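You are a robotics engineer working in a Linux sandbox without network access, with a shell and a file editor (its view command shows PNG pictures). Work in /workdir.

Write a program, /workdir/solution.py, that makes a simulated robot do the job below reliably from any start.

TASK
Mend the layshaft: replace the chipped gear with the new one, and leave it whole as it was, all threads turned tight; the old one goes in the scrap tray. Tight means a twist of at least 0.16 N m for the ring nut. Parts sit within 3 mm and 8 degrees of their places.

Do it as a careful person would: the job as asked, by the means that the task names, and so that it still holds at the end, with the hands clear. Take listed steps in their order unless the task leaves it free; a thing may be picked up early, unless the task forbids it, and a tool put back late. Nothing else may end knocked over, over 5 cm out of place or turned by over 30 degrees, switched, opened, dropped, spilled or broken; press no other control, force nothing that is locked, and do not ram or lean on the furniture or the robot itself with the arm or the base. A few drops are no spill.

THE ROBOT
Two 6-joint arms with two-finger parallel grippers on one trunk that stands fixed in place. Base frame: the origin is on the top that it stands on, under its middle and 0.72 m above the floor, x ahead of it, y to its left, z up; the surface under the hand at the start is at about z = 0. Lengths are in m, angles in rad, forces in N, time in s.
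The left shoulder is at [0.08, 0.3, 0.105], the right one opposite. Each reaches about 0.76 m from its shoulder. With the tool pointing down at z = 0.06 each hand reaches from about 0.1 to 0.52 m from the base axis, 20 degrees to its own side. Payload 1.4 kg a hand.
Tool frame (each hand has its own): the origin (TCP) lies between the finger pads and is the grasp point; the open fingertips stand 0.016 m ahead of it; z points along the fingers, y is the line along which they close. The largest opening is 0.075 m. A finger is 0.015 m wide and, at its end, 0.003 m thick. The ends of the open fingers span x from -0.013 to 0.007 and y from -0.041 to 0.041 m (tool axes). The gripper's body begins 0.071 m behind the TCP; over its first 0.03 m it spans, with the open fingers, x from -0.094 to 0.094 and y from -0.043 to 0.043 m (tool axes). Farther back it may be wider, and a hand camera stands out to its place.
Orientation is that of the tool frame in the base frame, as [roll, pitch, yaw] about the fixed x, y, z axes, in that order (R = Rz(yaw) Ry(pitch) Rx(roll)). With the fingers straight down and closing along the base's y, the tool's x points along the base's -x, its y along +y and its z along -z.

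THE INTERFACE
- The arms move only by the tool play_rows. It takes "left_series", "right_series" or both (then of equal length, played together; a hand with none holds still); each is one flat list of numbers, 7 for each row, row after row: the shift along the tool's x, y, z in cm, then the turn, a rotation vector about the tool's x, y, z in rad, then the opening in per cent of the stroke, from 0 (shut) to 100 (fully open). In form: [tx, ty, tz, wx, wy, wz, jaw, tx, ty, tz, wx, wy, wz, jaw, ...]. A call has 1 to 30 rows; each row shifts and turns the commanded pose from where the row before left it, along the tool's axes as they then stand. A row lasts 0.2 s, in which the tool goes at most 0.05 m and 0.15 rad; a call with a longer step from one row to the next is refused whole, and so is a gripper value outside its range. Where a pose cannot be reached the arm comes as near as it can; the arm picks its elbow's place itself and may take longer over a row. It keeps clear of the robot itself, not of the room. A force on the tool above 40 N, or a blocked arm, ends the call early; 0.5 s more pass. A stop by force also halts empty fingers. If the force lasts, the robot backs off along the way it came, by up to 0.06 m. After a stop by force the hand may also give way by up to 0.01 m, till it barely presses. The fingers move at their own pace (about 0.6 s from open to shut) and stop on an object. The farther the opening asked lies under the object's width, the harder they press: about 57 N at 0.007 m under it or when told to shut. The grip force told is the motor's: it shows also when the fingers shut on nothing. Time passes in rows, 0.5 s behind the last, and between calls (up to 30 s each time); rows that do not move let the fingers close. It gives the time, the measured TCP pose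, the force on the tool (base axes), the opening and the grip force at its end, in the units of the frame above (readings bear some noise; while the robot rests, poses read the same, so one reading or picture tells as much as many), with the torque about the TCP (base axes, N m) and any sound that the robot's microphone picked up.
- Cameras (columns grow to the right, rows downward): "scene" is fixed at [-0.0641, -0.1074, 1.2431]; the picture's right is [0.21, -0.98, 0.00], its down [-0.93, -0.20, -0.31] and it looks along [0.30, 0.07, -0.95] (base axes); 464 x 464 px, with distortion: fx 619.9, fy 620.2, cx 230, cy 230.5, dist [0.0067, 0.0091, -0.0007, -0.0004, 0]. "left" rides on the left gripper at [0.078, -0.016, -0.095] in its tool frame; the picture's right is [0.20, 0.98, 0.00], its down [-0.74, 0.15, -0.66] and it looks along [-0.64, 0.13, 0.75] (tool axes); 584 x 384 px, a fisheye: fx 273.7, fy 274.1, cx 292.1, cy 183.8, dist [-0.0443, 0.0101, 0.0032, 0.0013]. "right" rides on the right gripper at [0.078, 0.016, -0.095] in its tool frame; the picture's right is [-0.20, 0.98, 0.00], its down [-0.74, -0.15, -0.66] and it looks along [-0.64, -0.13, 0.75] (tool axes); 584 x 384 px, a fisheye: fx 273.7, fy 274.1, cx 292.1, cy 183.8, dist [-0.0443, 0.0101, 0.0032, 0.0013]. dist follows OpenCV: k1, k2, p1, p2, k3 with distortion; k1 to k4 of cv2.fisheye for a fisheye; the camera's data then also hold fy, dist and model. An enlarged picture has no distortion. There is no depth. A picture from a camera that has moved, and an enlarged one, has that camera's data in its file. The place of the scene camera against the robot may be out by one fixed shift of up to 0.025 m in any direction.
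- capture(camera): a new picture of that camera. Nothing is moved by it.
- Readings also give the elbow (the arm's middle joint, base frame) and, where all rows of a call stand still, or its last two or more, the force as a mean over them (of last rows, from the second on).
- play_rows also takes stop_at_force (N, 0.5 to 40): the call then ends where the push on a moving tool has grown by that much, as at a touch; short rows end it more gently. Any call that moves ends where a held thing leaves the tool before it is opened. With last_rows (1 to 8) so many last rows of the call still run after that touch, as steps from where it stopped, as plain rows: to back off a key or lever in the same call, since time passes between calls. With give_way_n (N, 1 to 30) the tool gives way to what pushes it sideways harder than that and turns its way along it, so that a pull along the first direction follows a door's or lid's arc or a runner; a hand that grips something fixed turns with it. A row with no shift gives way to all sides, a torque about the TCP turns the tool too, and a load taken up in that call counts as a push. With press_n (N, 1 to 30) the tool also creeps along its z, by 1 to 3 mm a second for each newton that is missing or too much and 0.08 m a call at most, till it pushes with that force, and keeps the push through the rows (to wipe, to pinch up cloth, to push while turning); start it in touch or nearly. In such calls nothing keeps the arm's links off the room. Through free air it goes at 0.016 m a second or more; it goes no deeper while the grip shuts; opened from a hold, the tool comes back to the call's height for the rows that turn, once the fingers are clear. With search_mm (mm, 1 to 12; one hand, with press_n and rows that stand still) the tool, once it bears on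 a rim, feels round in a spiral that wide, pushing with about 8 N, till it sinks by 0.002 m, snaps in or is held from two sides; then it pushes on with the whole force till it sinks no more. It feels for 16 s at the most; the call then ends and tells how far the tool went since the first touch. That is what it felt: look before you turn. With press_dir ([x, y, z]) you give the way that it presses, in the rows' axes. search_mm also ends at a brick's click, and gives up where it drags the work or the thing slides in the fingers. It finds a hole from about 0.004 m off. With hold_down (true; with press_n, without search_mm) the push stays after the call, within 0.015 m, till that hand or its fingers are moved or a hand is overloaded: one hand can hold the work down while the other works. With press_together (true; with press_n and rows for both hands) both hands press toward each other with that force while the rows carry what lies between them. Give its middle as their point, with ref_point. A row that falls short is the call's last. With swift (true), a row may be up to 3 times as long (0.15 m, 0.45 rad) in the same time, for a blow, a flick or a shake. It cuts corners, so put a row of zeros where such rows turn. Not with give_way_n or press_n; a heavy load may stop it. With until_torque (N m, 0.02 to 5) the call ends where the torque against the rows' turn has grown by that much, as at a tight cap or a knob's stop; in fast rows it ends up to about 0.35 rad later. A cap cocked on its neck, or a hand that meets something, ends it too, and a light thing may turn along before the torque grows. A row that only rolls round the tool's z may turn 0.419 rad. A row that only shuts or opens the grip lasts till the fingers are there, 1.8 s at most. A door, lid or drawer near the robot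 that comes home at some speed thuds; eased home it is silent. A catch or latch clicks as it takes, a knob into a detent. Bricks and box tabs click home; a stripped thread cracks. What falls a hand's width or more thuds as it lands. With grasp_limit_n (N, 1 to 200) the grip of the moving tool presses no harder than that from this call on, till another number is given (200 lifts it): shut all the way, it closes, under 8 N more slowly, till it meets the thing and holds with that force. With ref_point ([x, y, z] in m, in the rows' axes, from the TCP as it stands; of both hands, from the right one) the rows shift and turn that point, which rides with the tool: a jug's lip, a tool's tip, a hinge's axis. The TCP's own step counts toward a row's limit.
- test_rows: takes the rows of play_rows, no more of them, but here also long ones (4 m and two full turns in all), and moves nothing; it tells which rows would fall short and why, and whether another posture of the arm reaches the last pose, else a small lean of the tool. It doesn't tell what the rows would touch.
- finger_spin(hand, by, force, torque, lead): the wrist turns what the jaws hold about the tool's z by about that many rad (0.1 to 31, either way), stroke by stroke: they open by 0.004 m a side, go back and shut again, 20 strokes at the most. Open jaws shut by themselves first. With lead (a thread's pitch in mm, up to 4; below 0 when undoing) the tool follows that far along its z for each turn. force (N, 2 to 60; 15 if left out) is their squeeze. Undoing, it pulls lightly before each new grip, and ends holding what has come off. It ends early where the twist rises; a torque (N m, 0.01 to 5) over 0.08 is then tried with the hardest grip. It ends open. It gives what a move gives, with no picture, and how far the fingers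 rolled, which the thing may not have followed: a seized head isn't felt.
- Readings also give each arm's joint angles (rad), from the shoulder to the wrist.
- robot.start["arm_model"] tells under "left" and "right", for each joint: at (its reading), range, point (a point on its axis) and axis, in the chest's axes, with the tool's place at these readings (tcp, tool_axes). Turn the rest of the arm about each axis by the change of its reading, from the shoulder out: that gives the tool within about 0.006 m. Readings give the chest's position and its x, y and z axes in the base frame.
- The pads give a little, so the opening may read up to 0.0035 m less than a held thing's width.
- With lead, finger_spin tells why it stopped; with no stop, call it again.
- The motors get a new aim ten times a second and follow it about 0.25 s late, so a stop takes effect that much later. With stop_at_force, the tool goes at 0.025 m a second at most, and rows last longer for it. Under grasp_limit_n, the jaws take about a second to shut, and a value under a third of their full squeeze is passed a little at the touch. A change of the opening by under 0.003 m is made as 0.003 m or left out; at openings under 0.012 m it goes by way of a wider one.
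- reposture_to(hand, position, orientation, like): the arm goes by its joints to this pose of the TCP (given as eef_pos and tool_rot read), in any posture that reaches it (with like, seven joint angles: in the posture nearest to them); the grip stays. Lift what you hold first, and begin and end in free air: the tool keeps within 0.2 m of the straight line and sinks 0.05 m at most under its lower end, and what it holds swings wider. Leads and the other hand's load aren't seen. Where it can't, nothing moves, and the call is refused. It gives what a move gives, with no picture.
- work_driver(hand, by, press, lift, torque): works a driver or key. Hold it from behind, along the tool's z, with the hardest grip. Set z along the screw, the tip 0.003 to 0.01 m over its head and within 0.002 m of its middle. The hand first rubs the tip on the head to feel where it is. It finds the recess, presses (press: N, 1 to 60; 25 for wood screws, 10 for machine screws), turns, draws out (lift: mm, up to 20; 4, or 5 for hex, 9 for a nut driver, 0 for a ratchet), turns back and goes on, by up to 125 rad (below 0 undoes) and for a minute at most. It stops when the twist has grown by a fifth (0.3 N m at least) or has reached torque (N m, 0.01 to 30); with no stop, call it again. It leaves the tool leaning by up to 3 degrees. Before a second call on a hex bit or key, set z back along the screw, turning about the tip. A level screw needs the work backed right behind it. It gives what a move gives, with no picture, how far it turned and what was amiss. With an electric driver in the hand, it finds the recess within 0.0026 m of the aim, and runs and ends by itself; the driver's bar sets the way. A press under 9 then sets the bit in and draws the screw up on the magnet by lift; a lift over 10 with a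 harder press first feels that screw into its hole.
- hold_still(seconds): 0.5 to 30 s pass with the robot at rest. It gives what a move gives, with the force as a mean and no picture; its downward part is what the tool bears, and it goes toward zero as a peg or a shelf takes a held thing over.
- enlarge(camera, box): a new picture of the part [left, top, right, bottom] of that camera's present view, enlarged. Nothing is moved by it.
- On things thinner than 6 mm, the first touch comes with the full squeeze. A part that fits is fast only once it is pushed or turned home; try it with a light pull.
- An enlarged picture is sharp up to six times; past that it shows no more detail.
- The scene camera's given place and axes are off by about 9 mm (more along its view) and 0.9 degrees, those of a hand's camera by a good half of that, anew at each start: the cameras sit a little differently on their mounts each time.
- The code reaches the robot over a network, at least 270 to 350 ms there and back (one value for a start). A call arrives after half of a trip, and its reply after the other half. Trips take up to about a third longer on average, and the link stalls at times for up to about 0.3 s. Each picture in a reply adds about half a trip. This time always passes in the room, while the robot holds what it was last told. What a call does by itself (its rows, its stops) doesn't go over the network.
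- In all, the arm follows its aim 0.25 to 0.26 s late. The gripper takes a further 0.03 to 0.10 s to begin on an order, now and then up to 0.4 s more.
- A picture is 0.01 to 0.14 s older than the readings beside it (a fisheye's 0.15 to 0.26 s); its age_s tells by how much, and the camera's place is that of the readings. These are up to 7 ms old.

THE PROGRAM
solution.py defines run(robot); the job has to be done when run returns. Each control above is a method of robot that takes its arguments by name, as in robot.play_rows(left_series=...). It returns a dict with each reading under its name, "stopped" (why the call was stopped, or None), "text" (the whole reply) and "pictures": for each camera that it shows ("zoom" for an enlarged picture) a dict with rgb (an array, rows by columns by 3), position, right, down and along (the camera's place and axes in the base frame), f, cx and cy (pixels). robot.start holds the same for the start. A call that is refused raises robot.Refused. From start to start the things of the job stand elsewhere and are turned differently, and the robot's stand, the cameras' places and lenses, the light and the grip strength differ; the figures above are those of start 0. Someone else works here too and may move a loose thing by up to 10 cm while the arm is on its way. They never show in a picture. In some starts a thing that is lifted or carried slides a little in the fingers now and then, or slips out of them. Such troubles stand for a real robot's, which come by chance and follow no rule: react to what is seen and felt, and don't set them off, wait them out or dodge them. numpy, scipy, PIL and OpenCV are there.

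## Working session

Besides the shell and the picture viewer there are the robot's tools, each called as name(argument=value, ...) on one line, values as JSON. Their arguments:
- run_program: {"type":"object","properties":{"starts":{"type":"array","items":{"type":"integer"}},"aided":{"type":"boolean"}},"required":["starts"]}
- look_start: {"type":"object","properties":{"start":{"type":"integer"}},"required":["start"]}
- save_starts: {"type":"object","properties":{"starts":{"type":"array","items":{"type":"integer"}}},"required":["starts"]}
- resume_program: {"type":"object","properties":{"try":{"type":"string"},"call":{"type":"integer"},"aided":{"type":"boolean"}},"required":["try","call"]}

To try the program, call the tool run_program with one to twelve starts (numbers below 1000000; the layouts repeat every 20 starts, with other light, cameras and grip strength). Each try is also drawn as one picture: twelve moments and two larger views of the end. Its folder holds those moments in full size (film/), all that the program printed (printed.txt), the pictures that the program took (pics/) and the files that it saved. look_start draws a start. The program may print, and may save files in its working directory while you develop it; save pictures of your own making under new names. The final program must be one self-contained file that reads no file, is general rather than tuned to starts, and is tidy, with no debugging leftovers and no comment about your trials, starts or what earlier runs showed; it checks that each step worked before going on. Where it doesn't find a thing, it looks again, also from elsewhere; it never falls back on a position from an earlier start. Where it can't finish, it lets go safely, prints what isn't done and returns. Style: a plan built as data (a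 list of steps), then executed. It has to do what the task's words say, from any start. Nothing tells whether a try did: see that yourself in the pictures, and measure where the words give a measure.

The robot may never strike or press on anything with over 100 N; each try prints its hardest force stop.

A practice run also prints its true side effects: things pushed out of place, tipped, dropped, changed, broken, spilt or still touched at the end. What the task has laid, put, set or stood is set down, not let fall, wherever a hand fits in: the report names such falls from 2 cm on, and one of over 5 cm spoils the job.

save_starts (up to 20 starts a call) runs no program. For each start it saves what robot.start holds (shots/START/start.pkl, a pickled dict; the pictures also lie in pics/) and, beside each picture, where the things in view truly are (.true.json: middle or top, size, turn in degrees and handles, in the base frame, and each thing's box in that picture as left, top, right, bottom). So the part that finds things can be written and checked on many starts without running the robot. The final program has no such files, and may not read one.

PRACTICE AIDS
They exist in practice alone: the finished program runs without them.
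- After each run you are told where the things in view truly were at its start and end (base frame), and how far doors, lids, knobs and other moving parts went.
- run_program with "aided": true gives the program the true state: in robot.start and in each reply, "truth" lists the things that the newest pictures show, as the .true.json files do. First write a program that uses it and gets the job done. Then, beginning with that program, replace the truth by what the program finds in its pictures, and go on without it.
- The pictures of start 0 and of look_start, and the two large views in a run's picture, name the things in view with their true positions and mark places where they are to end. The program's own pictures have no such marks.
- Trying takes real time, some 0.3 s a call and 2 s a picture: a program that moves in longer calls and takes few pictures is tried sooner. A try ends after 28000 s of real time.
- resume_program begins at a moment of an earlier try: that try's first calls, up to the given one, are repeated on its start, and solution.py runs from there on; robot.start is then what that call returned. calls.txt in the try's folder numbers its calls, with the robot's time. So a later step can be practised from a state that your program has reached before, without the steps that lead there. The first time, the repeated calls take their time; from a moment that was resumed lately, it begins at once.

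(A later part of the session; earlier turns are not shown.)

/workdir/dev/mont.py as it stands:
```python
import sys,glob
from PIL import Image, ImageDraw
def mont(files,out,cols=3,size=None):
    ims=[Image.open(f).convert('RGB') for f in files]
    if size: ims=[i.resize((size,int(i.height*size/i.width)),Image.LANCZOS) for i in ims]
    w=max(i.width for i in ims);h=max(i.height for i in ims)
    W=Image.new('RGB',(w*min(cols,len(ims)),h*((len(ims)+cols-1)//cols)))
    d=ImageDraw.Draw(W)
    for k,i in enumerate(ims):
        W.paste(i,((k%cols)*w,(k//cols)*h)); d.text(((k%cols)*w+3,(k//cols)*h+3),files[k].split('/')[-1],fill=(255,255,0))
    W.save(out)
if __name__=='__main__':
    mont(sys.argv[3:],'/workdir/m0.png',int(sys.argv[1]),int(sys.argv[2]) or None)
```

View /workdir/m0.png

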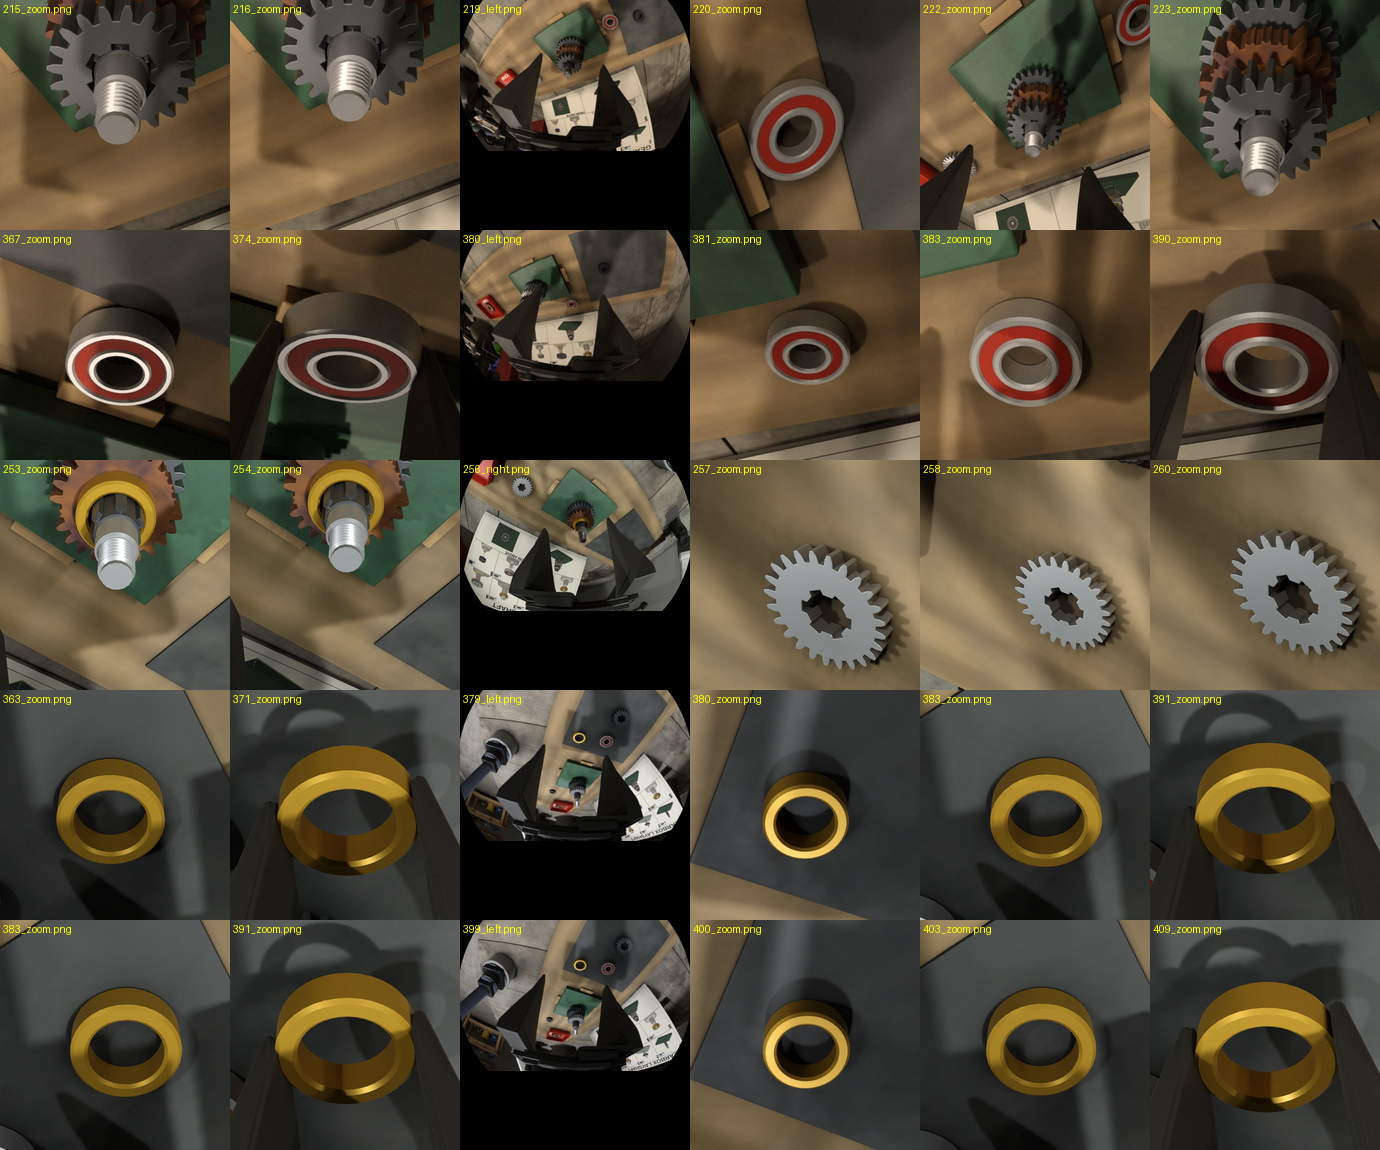

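run_program(starts=[110,111,112,113,114,115,116,117,118,119])

```text
start 110: the program ran to its end; ended at 999 s after 499 calls; force stops 0; side effects: none; picture: runs/031_start110/film.png
truly, at the start (base frame, m): large gear middle [0.32, 0.05, 0.052], turned -90.0 degrees; new gear middle [0.425, -0.099, 0.018], turned 23.0 degrees; small gear middle [0.32, 0.05, 0.096], turned -90.0 degrees; bronze spacer middle [0.32, 0.05, 0.063], turned -90.0 degrees; shaft bearing middle [0.32, 0.05, 0.108], turned -90.0 degrees; ring nut middle [0.32, 0.05, 0.119], turned -90.0 degrees; chipped gear middle [0.32, 0.05, 0.074], turned -90.0 degrees; scrap tray top [0.34, -0.24, 0.016], turned -90.0 degrees; scrap tray middle [0.34, -0.24, 0.026], turned -90.0 degrees; gearbox board middle [0.325, 0.05, 0.01], turned -90.0 degrees; splined shaft middle [0.32, 0.05, 0.069], turned -90.0 degrees; mudguard middle [0.503, -0.598, 0.069], turned -90.0 degrees; leaflet middle [0.613, -0.04, 0.133], turned -96.0 degrees; old engine middle [0.336, -0.706, 0.132], turned -90.0 degrees; polish pot middle [0.656, -0.645, 0.015], turned -90.0 degrees
truly, at the end (base frame, m): large gear middle [0.32, 0.05, 0.052], turned -90.0 degrees; new gear middle [0.32, 0.05, 0.074], turned 30.0 degrees; small gear middle [0.32, 0.05, 0.096], turned -150.0 degrees; bronze spacer middle [0.32, 0.05, 0.085], turned -90.0 degrees; shaft bearing middle [0.32, 0.05, 0.108], turned -77.0 degrees; ring nut middle [0.32, 0.05, 0.119], turned -48.0 degrees; chipped gear middle [0.333, -0.242, 0.022], turned -132.0 degrees; scrap tray top [0.34, -0.24, 0.016], turned -90.0 degrees; scrap tray middle [0.34, -0.24, 0.026], turned -90.0 degrees; gearbox board middle [0.325,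 0.05, 0.01], turned -90.0 degrees; splined shaft middle [0.32, 0.05, 0.069], turned -90.0 degrees; mudguard middle [0.503, -0.598, 0.069], turned -90.0 degrees; leaflet middle [0.613, -0.04, 0.133], turned -96.0 degrees; old engine middle [0.336, -0.706, 0.132], turned -90.0 degrees
mount: the new gear slipped out of the fingers

start 111: the program ran to its end; ended at 997 s after 508 calls; force stops 0; side effects: none; picture: runs/031_start111/film.png
truly, at the start (base frame, m): large gear middle [0.32, 0.05, 0.052], turned -90.0 degrees; new gear middle [0.402, -0.072, 0.018], turned -86.0 degrees; small gear middle [0.32, 0.05, 0.096], turned -90.0 degrees; shaft bearing middle [0.32, 0.05, 0.108], turned -90.0 degrees; ring nut middle [0.32, 0.05, 0.119], turned -90.0 degrees; chipped gear middle [0.32, 0.05, 0.074], turned -90.0 degrees; scrap tray top [0.34, -0.24, 0.016], turned -90.0 degrees; scrap tray middle [0.34, -0.24, 0.026], turned -90.0 degrees; gearbox board middle [0.325, 0.05, 0.01], turned -90.0 degrees; splined shaft middle [0.32, 0.05, 0.069], turned -90.0 degrees; leaflet middle [0.59, 0.068, 0.133], turned -88.0 degrees; mudguard middle [0.503, -0.598, 0.069], turned -90.0 degrees; old engine middle [0.336, -0.706, 0.132], turned -90.0 degrees; polish pot middle [0.656, -0.645, 0.015], turned -90.0 degrees
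truly, at the end (base frame, m): large gear middle [0.32, 0.05, 0.052], turned -90.0 degrees; new gear middle [0.32, 0.05, 0.074], turned -90.0 degrees; small gear middle [0.32, 0.05, 0.096], turned -150.0 degrees; bronze spacer middle [0.32, 0.05, 0.085], turned -90.0 degrees; shaft bearing middle [0.32, 0.05, 0.108], turned -90.0 degrees; ring nut middle [0.32, 0.05, 0.119], turned -65.0 degrees; chipped gear middle [0.336, -0.242, 0.022], turned -131.0 degrees; scrap tray top [0.34, -0.24, 0.016], turned -90.0 degrees; scrap tray middle [0.34, -0.24, 0.026], turned -90.0 degrees; gearbox board middle [0.325, 0.05, 0.01], turned -90.0 degrees; splined shaft middle [0.32, 0.05, 0.069], turned -90.0 degrees; leaflet middle [0.59, 0.068, 0.133], turned -88.0 degrees; mudguard middle [0.503, -0.598, 0.069], turned -90.0 degrees; old engine middle [0.336, -0.706, 0.132], turned -90.0 degrees
mount: the new gear slipped out of the fingers

start 112: the program ran to its end; ended at 965 s after 478 calls; force stops 0; side effects: none; picture: runs/031_start112/film.png
truly, at the start (base frame, m): large gear middle [0.32, 0.05, 0.052], turned -90.0 degrees; new gear middle [0.391, -0.071, 0.018], turned 58.0 degrees; small gear middle [0.32, 0.05, 0.096], turned -90.0 degrees; shaft bearing middle [0.32, 0.05, 0.108], turned -90.0 degrees; ring nut middle [0.32, 0.05, 0.119], turned -90.0 degrees; chipped gear middle [0.32, 0.05, 0.074], turned -90.0 degrees; scrap tray top [0.34, -0.24, 0.016], turned -90.0 degrees; scrap tray middle [0.34, -0.24, 0.026], turned -90.0 degrees; leaflet middle [0.586, 0.122, 0.133], turned -90.0 degrees; gearbox board middle [0.325, 0.05, 0.01], turned -90.0 degrees; splined shaft middle [0.32, 0.05, 0.069], turned -90.0 degrees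; mudguard middle [0.503, -0.598, 0.069], turned -90.0 degrees; old engine middle [0.336, -0.706, 0.132], turned -90.0 degrees; polish pot middle [0.656, -0.645, 0.015], turned -90.0 degrees
truly, at the end (base frame, m): large gear middle [0.32, 0.05, 0.052], turned -90.0 degrees; new gear middle [0.32, 0.05, 0.074], turned 90.0 degrees; small gear middle [0.32, 0.051, 0.096], turned -90.0 degrees; bronze spacer middle [0.32, 0.051, 0.085], turned -89.0 degrees; shaft bearing middle [0.32, 0.051, 0.108], turned -90.0 degrees; ring nut middle [0.32, 0.05, 0.119], turned -31.0 degrees; chipped gear middle [0.335, -0.244, 0.022], turned -130.0 degrees; scrap tray top [0.341, -0.244, 0.016], turned -90.0 degrees; scrap tray middle [0.341, -0.244, 0.026], turned -90.0 degrees; leaflet middle [0.586, 0.122, 0.133], turned -90.0 degrees; gearbox board middle [0.325, 0.05, 0.01], turned -90.0 degrees; splined shaft middle [0.32, 0.05, 0.069], turned -90.0 degrees; mudguard middle [0.503, -0.598, 0.069], turned -90.0 degrees; old engine middle [0.336, -0.706, 0.132], turned -90.0 degrees; polish pot middle [0.656, -0.645, 0.015], turned -90.0 degrees

start 113: the program ran to its end; ended at 977 s after 472 calls; force stops 0; side effects: none; picture: runs/031_start113/film.png
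truly, at the start (base frame, m): large gear middle [0.27, 0.05, 0.052], turned -90.0 degrees; new gear middle [0.361, -0.097, 0.018], turned -174.0 degrees; small gear middle [0.27, 0.05, 0.096], turned -90.0 degrees; shaft bearing middle [0.27, 0.05, 0.108], turned -90.0 degrees; ring nut middle [0.27, 0.05, 0.119], turned -90.0 degrees; chipped gear middle [0.27, 0.05, 0.074], turned -90.0 degrees; scrap tray top [0.29, -0.24, 0.016], turned -90.0 degrees; scrap tray middle [0.29, -0.24, 0.026], turned -90.0 degrees; leaflet middle [0.541, 0.041, 0.133], turned -89.0 degrees; gearbox board middle [0.275, 0.05, 0.01], turned -90.0 degrees; splined shaft middle [0.27, 0.05, 0.069], turned -90.0 degrees; mudguard middle [0.453, -0.598, 0.069], turned -90.0 degrees; polish pot middle [0.606, -0.645, 0.015], turned -90.0 degrees; old engine middle [0.286, -0.706, 0.132], turned -90.0 degrees
truly, at the end (base frame, m): large gear middle [0.27, 0.05, 0.052], turned -90.0 degrees; new gear middle [0.27, 0.051, 0.074], turned -150.0 degrees; small gear middle [0.269, 0.051, 0.096], turned -150.0 degrees; bronze spacer middle [0.27, 0.05, 0.085], turned -89.0 degrees; shaft bearing middle [0.27, 0.051, 0.108], turned -106.0 degrees; ring nut middle [0.27, 0.05, 0.119], turned -41.0 degrees; chipped gear middle [0.285, -0.246, 0.022], turned -121.0 degrees; scrap tray top [0.291, -0.242, 0.016], turned -90.0 degrees; scrap tray middle [0.291, -0.242, 0.026], turned -90.0 degrees; leaflet middle [0.541, 0.041, 0.133], turned -89.0 degrees; gearbox board middle [0.275, 0.05, 0.01], turned -90.0 degrees; splined shaft middle [0.27, 0.05, 0.069], turned -90.0 degrees; mudguard middle [0.453, -0.598, 0.069], turned -90.0 degrees; polish pot middle [0.606, -0.645, 0.015], turned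 -90.0 degrees; old engine middle [0.286, -0.706, 0.132], turned -90.0 degrees

start 114: the program ran to its end; ended at 931 s after 474 calls; force stops 0; side effects: none; picture: runs/031_start114/film.png
truly, at the start (base frame, m): large gear middle [0.32, 0.05, 0.052], turned -90.0 degrees; new gear middle [0.319, -0.067, 0.018], turned 175.0 degrees; small gear middle [0.32, 0.05, 0.096], turned -90.0 degrees; shaft bearing middle [0.32, 0.05, 0.108], turned -90.0 degrees; ring nut middle [0.32, 0.05, 0.119], turned -90.0 degrees; chipped gear middle [0.32, 0.05, 0.074], turned -90.0 degrees; scrap tray top [0.34, -0.24, 0.016], turned -90.0 degrees; scrap tray middle [0.34, -0.24, 0.026], turned -90.0 degrees; gearbox board middle [0.325, 0.05, 0.01], turned -90.0 degrees; splined shaft middle [0.32, 0.05, 0.069], turned -90.0 degrees; mudguard middle [0.503, -0.598, 0.069], turned -90.0 degrees; leaflet middle [0.607, 0.006, 0.133], turned -91.0 degrees; old engine middle [0.336, -0.706, 0.132], turned -90.0 degrees
truly, at the end (base frame, m): large gear middle [0.32, 0.05, 0.052], turned -90.0 degrees; new gear middle [0.32, 0.05, 0.074], turned 150.0 degrees; small gear middle [0.32, 0.05, 0.096], turned -90.0 degrees; bronze spacer middle [0.32, 0.05, 0.085], turned -90.0 degrees; shaft bearing middle [0.32, 0.05, 0.108], turned -90.0 degrees; ring nut middle [0.32, 0.05, 0.119], turned -68.0 degrees; chipped gear middle [0.333, -0.241, 0.022], turned -130.0 degrees; scrap tray top [0.34, -0.239, 0.016], turned -90.0 degrees; scrap tray middle [0.34, -0.239, 0.026], turned -90.0 degrees; gearbox board middle [0.325, 0.05, 0.01], turned -90.0 degrees; splined shaft middle [0.32, 0.05, 0.069], turned -90.0 degrees; mudguard middle [0.503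, -0.598, 0.069], turned -90.0 degrees; leaflet middle [0.607, 0.006, 0.133], turned -91.0 degrees; old engine middle [0.336, -0.706, 0.132], turned -90.0 degrees

start 115: the program ran to its end; ended at 996 s after 517 calls; force stops 0; side effects: none; picture: runs/031_start115/film.png
truly, at the start (base frame, m): large gear middle [0.32, 0.0, 0.052], turned -90.0 degrees; new gear middle [0.424, -0.1, 0.018], turned 12.0 degrees; small gear middle [0.32, 0.0, 0.096], turned -90.0 degrees; bronze spacer middle [0.32, 0.0, 0.063], turned -90.0 degrees; bronze spacer middle [0.32, 0.0, 0.085], turned -90.0 degrees; shaft bearing middle [0.32, 0.0, 0.108], turned -90.0 degrees; ring nut middle [0.32, 0.0, 0.119], turned -90.0 degrees; chipped gear middle [0.32, 0.0, 0.074], turned -90.0 degrees; scrap tray top [0.386, -0.246, 0.016], turned -175.0 degrees; scrap tray middle [0.386, -0.246, 0.026], turned -175.0 degrees; gearbox board middle [0.325, 0.0, 0.01], turned -90.0 degrees; splined shaft middle [0.32, 0.0, 0.069], turned -90.0 degrees; leaflet middle [0.585, -0.012, 0.133], turned -90.0 degrees; mudguard middle [0.503, -0.648, 0.069], turned -90.0 degrees
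truly, at the end (base frame, m): large gear middle [0.32, 0.0, 0.052], turned -90.0 degrees; new gear middle [0.32, 0.0, 0.074], turned 30.0 degrees; small gear middle [0.32, 0.0, 0.096], turned -90.0 degrees; bronze spacer middle [0.32, 0.0, 0.063], turned -90.0 degrees; bronze spacer middle [0.32, 0.0, 0.085], turned -89.0 degrees; shaft bearing middle [0.32, 0.0, 0.108], turned -80.0 degrees; ring nut middle [0.32, 0.0, 0.119], turned -57.0 degrees; chipped gear middle [0.38, -0.249, 0.022], turned -131.0 degrees; scrap tray top [0.386, -0.246, 0.016], turned -175.0 degrees; scrap tray middle [0.386, -0.246, 0.026], turned -175.0 degrees; gearbox board middle [0.325, 0.0, 0.01], turned -90.0 degrees; splined shaft middle [0.32, 0.0, 0.069], turned -90.0 degrees; leaflet middle [0.585, -0.012, 0.133], turned -90.0 degrees; mudguard middle [0.503, -0.648, 0.069], turned -90.0 degrees
mount: the bearing slipped out of the fingers
screw_on: the ring nut slipped out of the fingers

start 116: the program ran to its end; ended at 979 s after 480 calls; force stops 0; side effects: none; picture: runs/031_start116/film.png
truly, at the start (base frame, m): large gear middle [0.32, 0.05, 0.052], turned -90.0 degrees; new gear middle [0.41, -0.073, 0.018], turned 57.0 degrees; small gear middle [0.32, 0.05, 0.096], turned -90.0 degrees; bronze spacer middle [0.32, 0.05, 0.063], turned -90.0 degrees; bronze spacer middle [0.32, 0.05, 0.085], turned -90.0 degrees; shaft bearing middle [0.32, 0.05, 0.108], turned -90.0 degrees; ring nut middle [0.32, 0.05, 0.119], turned -90.0 degrees; chipped gear middle [0.32, 0.05, 0.074], turned -90.0 degrees; scrap tray top [0.34, -0.24, 0.016], turned -90.0 degrees; scrap tray middle [0.34, -0.24, 0.026], turned -90.0 degrees; gearbox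 board middle [0.325, 0.05, 0.01], turned -90.0 degrees; splined shaft middle [0.32, 0.05, 0.069], turned -90.0 degrees; leaflet middle [0.58, 0.05, 0.133], turned -90.0 degrees; mudguard middle [0.503, -0.598, 0.069], turned -90.0 degrees; old engine middle [0.336, -0.706, 0.132], turned -90.0 degrees
truly, at the end (base frame, m): large gear middle [0.32, 0.05, 0.052], turned -90.0 degrees; new gear middle [0.32, 0.051, 0.074], turned 90.0 degrees; small gear middle [0.32, 0.05, 0.096], turned -90.0 degrees; bronze spacer middle [0.32, 0.05, 0.063], turned -90.0 degrees; bronze spacer middle [0.32, 0.051, 0.085], turned -90.0 degrees; shaft bearing middle [0.32, 0.05, 0.108], turned -70.0 degrees; ring nut middle [0.32, 0.05, 0.119], turned -52.0 degrees; chipped gear middle [0.337, -0.24, 0.022], turned -131.0 degrees; scrap tray top [0.34, -0.24, 0.016], turned -90.0 degrees; scrap tray middle [0.34, -0.24, 0.026], turned -90.0 degrees; gearbox board middle [0.325, 0.05, 0.01], turned -90.0 degrees; splined shaft middle [0.32, 0.05, 0.069], turned -90.0 degrees; leaflet middle [0.58, 0.05, 0.133], turned -90.0 degrees; mudguard middle [0.503, -0.598, 0.069], turned -90.0 degrees; old engine middle [0.336, -0.706, 0.132], turned -90.0 degrees

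start 117: the program ran to its end; ended at 957 s after 483 calls; force stops 0; side effects: none; picture: runs/031_start117/film.png
truly, at the start (base frame, m): large gear middle [0.32, 0.05, 0.052], turned -90.0 degrees; new gear middle [0.419, -0.1, 0.018], turned -116.0 degrees; small gear middle [0.32, 0.05, 0.096], turned -90.0 degrees; bronze spacer middle [0.32, 0.05, 0.063], turned -90.0 degrees; bronze spacer middle [0.32, 0.05, 0.085], turned -90.0 degrees; shaft bearing middle [0.32, 0.05, 0.108], turned -90.0 degrees; ring nut middle [0.32, 0.05, 0.119], turned -90.0 degrees; chipped gear middle [0.32, 0.05, 0.074], turned -90.0 degrees; scrap tray top [0.34, -0.24, 0.016], turned -90.0 degrees; scrap tray middle [0.34, -0.24, 0.026], turned -90.0 degrees; gearbox board middle [0.325, 0.05, 0.01], turned -90.0 degrees; splined shaft middle [0.32, 0.05, 0.069], turned -90.0 degrees; leaflet middle [0.601, 0.073, 0.133], turned -93.0 degrees; mudguard middle [0.503, -0.598, 0.069], turned -90.0 degrees; old engine middle [0.336, -0.706, 0.132], turned -90.0 degrees; polish pot middle [0.656, -0.645, 0.015], turned -90.0 degrees
truly, at the end (base frame, m): large gear middle [0.32, 0.05, 0.052], turned -90.0 degrees; new gear middle [0.32, 0.05, 0.074], turned -90.0 degrees; small gear middle [0.32, 0.05, 0.096], turned -90.0 degrees; bronze spacer middle [0.32, 0.05, 0.063], turned -90.0 degrees; bronze spacer middle [0.32, 0.051, 0.085], turned -80.0 degrees; shaft bearing middle [0.32, 0.05, 0.108], turned -90.0 degrees; ring nut middle [0.32, 0.05, 0.119], turned 69.0 degrees; chipped gear middle [0.339, -0.245, 0.022], turned -132.0 degrees; scrap tray top [0.341, -0.242, 0.016], turned -90.0 degrees; scrap tray middle [0.341, -0.242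, 0.026], turned -90.0 degrees; gearbox board middle [0.325, 0.05, 0.01], turned -90.0 degrees; splined shaft middle [0.32, 0.05, 0.069], turned -90.0 degrees; leaflet middle [0.601, 0.073, 0.133], turned -93.0 degrees; mudguard middle [0.503, -0.598, 0.069], turned -90.0 degrees; old engine middle [0.336, -0.706, 0.132], turned -90.0 degrees; polish pot middle [0.656, -0.645, 0.015], turned -90.0 degrees

start 118: the program ran to its end; ended at 1016 s after 495 calls; force stops 0; side effects: none; picture: runs/031_start118/film.png
truly, at the start (base frame, m): large gear middle [0.32, 0.05, 0.052], turned -90.0 degrees; new gear middle [0.322, -0.097, 0.018], turned 17.0 degrees; small gear middle [0.32, 0.05, 0.096], turned -90.0 degrees; bronze spacer middle [0.32, 0.05, 0.063], turned -90.0 degrees; bronze spacer middle [0.32, 0.05, 0.085], turned -90.0 degrees; shaft bearing middle [0.32, 0.05, 0.108], turned -90.0 degrees; ring nut middle [0.32, 0.05, 0.119], turned -90.0 degrees; chipped gear middle [0.32, 0.05, 0.074], turned -90.0 degrees; scrap tray top [0.34, -0.24, 0.016], turned -90.0 degrees; scrap tray middle [0.34, -0.24, 0.026], turned -90.0 degrees; gearbox board middle [0.325, 0.05, 0.01], turned -90.0 degrees; splined shaft middle [0.32, 0.05, 0.069], turned -90.0 degrees; leaflet middle [0.587, 0.068, 0.133], turned -90.0 degrees; mudguard middle [0.503, -0.598, 0.069], turned -90.0 degrees; old engine middle [0.336, -0.706, 0.132], turned -90.0 degrees
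truly, at the end (base frame, m): large gear middle [0.32, 0.05, 0.052], turned -90.0 degrees; new gear middle [0.319, 0.05, 0.074], turned 30.0 degrees; small gear middle [0.319, 0.051, 0.096], turned -90.0 degrees; bronze spacer middle [0.32, 0.05, 0.085], turned -90.0 degrees; shaft bearing middle [0.32, 0.05, 0.108], turned -90.0 degrees; ring nut middle [0.32, 0.05, 0.119], turned -53.0 degrees; chipped gear middle [0.335, -0.242, 0.022], turned -132.0 degrees; scrap tray top [0.34, -0.24, 0.016], turned -90.0 degrees; scrap tray middle [0.34, -0.24, 0.026], turned -90.0 degrees; gearbox board middle [0.325, 0.05, 0.01], turned -90.0 degrees; splined shaft middle [0.32, 0.05, 0.069], turned -90.0 degrees; leaflet middle [0.587, 0.068, 0.133], turned -90.0 degrees; mudguard middle [0.503, -0.598, 0.069], turned -90.0 degrees; old engine middle [0.336, -0.706, 0.132], turned -90.0 degrees

start 119: the program ran to its end; ended at 924 s after 471 calls; force stops 0; side effects: none; picture: runs/031_start119/film.png
truly, at the start (base frame, m): large gear middle [0.32, 0.0, 0.052], turned -90.0 degrees; new gear middle [0.34, -0.157, 0.018], turned -105.0 degrees; small gear middle [0.32, 0.0, 0.096], turned -90.0 degrees; shaft bearing middle [0.32, 0.0, 0.108], turned -90.0 degrees; ring nut middle [0.32, 0.0, 0.119], turned -90.0 degrees; chipped gear middle [0.32, 0.0, 0.074], turned -90.0 degrees; scrap tray top [0.34, -0.29, 0.016], turned -90.0 degrees; scrap tray middle [0.34, -0.29, 0.026], turned -90.0 degrees; gearbox board middle [0.325, 0.0, 0.01], turned -90.0 degrees; splined shaft middle [0.32, 0.0, 0.069], turned -90.0 degrees; leaflet middle [0.603, 0.001, 0.133], turned -90.0 degrees; mudguard middle [0.503, -0.648, 0.069], turned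 -90.0 degrees
truly, at the end (base frame, m): large gear middle [0.32, 0.0, 0.052], turned -90.0 degrees; new gear middle [0.32, 0.0, 0.074], turned -90.0 degrees; small gear middle [0.32, 0.0, 0.096], turned -90.0 degrees; bronze spacer middle [0.319, 0.0, 0.085], turned -90.0 degrees; shaft bearing middle [0.32, 0.0, 0.108], turned -89.0 degrees; ring nut middle [0.32, 0.0, 0.119], turned -49.0 degrees; chipped gear middle [0.333, -0.293, 0.022], turned -138.0 degrees; scrap tray top [0.34, -0.291, 0.016], turned -90.0 degrees; scrap tray middle [0.34, -0.291, 0.026], turned -90.0 degrees; splined shaft middle [0.32, 0.0, 0.069], turned -90.0 degrees; gearbox board middle [0.325, 0.0, 0.01], turned -90.0 degrees; leaflet middle [0.603, 0.001, 0.133], turned -90.0 degrees; mudguard middle [0.503, -0.648, 0.069], turned -90.0 degrees
```

```bash
cd /workdir; cmp solution.py dev/solution_030.py && cmp solution.py runs/031_start119/solution.py && echo same; grep -l "Not done" runs/03[01]_*/printed.txt; grep -c "slipped" runs/03[01]_*/printed.txt | grep -v ":0"; grep -n "#" solution.py | grep -v -- "-----" | cut -c1-120; python3 - <<'E'
import glob,sys
sys.path.insert(0,'dev')
from mont import mont
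ds=sorted(glob.glob('runs/031_start*'))
out=[]
for half in (ds[:5],ds[5:]):
    out+=[sorted(glob.glob(d+'/pics/*zoom.png'))[-2] for d in half]+[sorted(glob.glob(d+'/film/*.png'))[-1] for d in half]
mont(out,'m0.png',5,280)
E
```

```text
same
runs/030_start101/printed.txt:1
runs/030_start103/printed.txt:2
runs/030_start105/printed.txt:1
runs/030_start106/printed.txt:2
runs/030_start108/printed.txt:4
runs/031_start110/printed.txt:1
runs/031_start111/printed.txt:1
runs/031_start115/printed.txt:2
256:PLATE_POINTS = 70  # edge points that must agree with a camera pose
258:TIP_AHEAD = 16 * MM  # from the TCP to the fingertips
379:ALIKE = 0.33  # least likeness of a part that is known to be there
380:PLAINLY_ALIKE = 0.42  # least likeness where something else could pass for it
660:WORK_BOX = [172, 0, 412, 240]  # the part of a hand's picture round its fingertips
661:CLEAR_HEIGHT = 138 * MM  # fingertips pass over the shaft at this height
663:PLAY = np.r_[[0.35 * MM] * 3, [0.12 * DEG] * 3]  # how far a calibrated hand may still be out
920:PAD = 13 * MM  # from the TCP to where the fingers bear on a part
921:WAIST = 6 * MM  # from a part's foot to where it is held
924:BOARD_BACK = 150 * MM  # beyond this, tall things may stand
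933:THREAD_START = 121.5 * MM  # height of the nut's foot where it meets its thread
935:SWING = np.linspace(-60, 60, 19) * DEG  # the hand's rolls in one stroke on the nut
936:TIGHT = 0.25  # N m beyond the wrist's friction; the job asks for 0.16
1031:    # Looking
1147:    # Handling
1354:    # The steps; each goes on from whatever state it meets
```

View /workdir/m0.png

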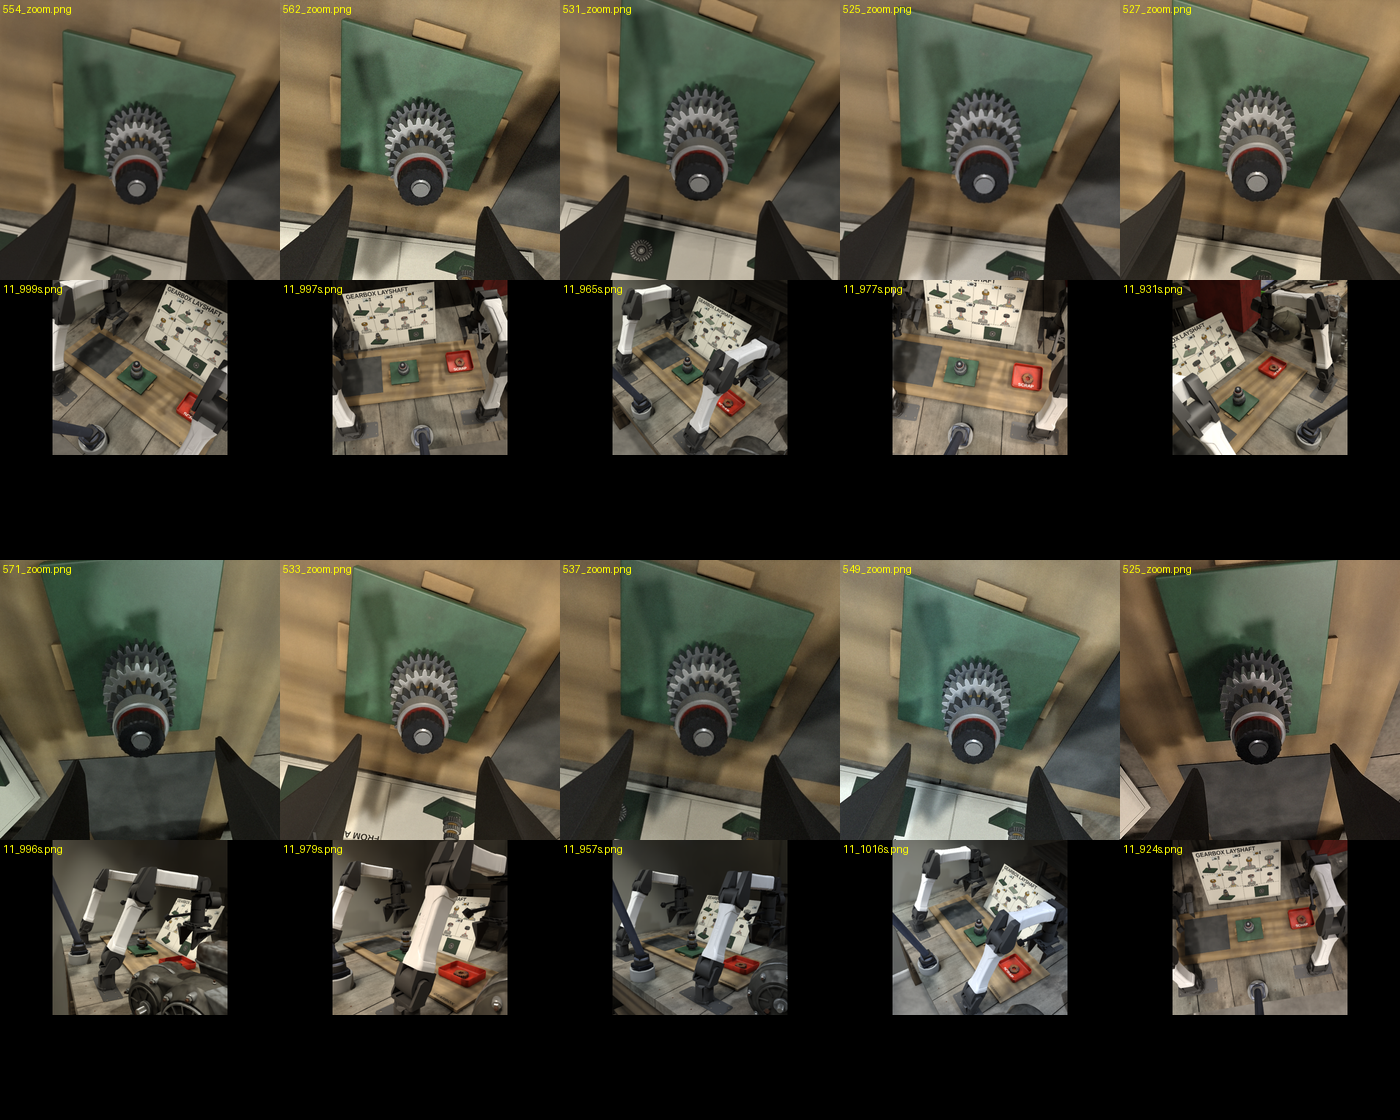

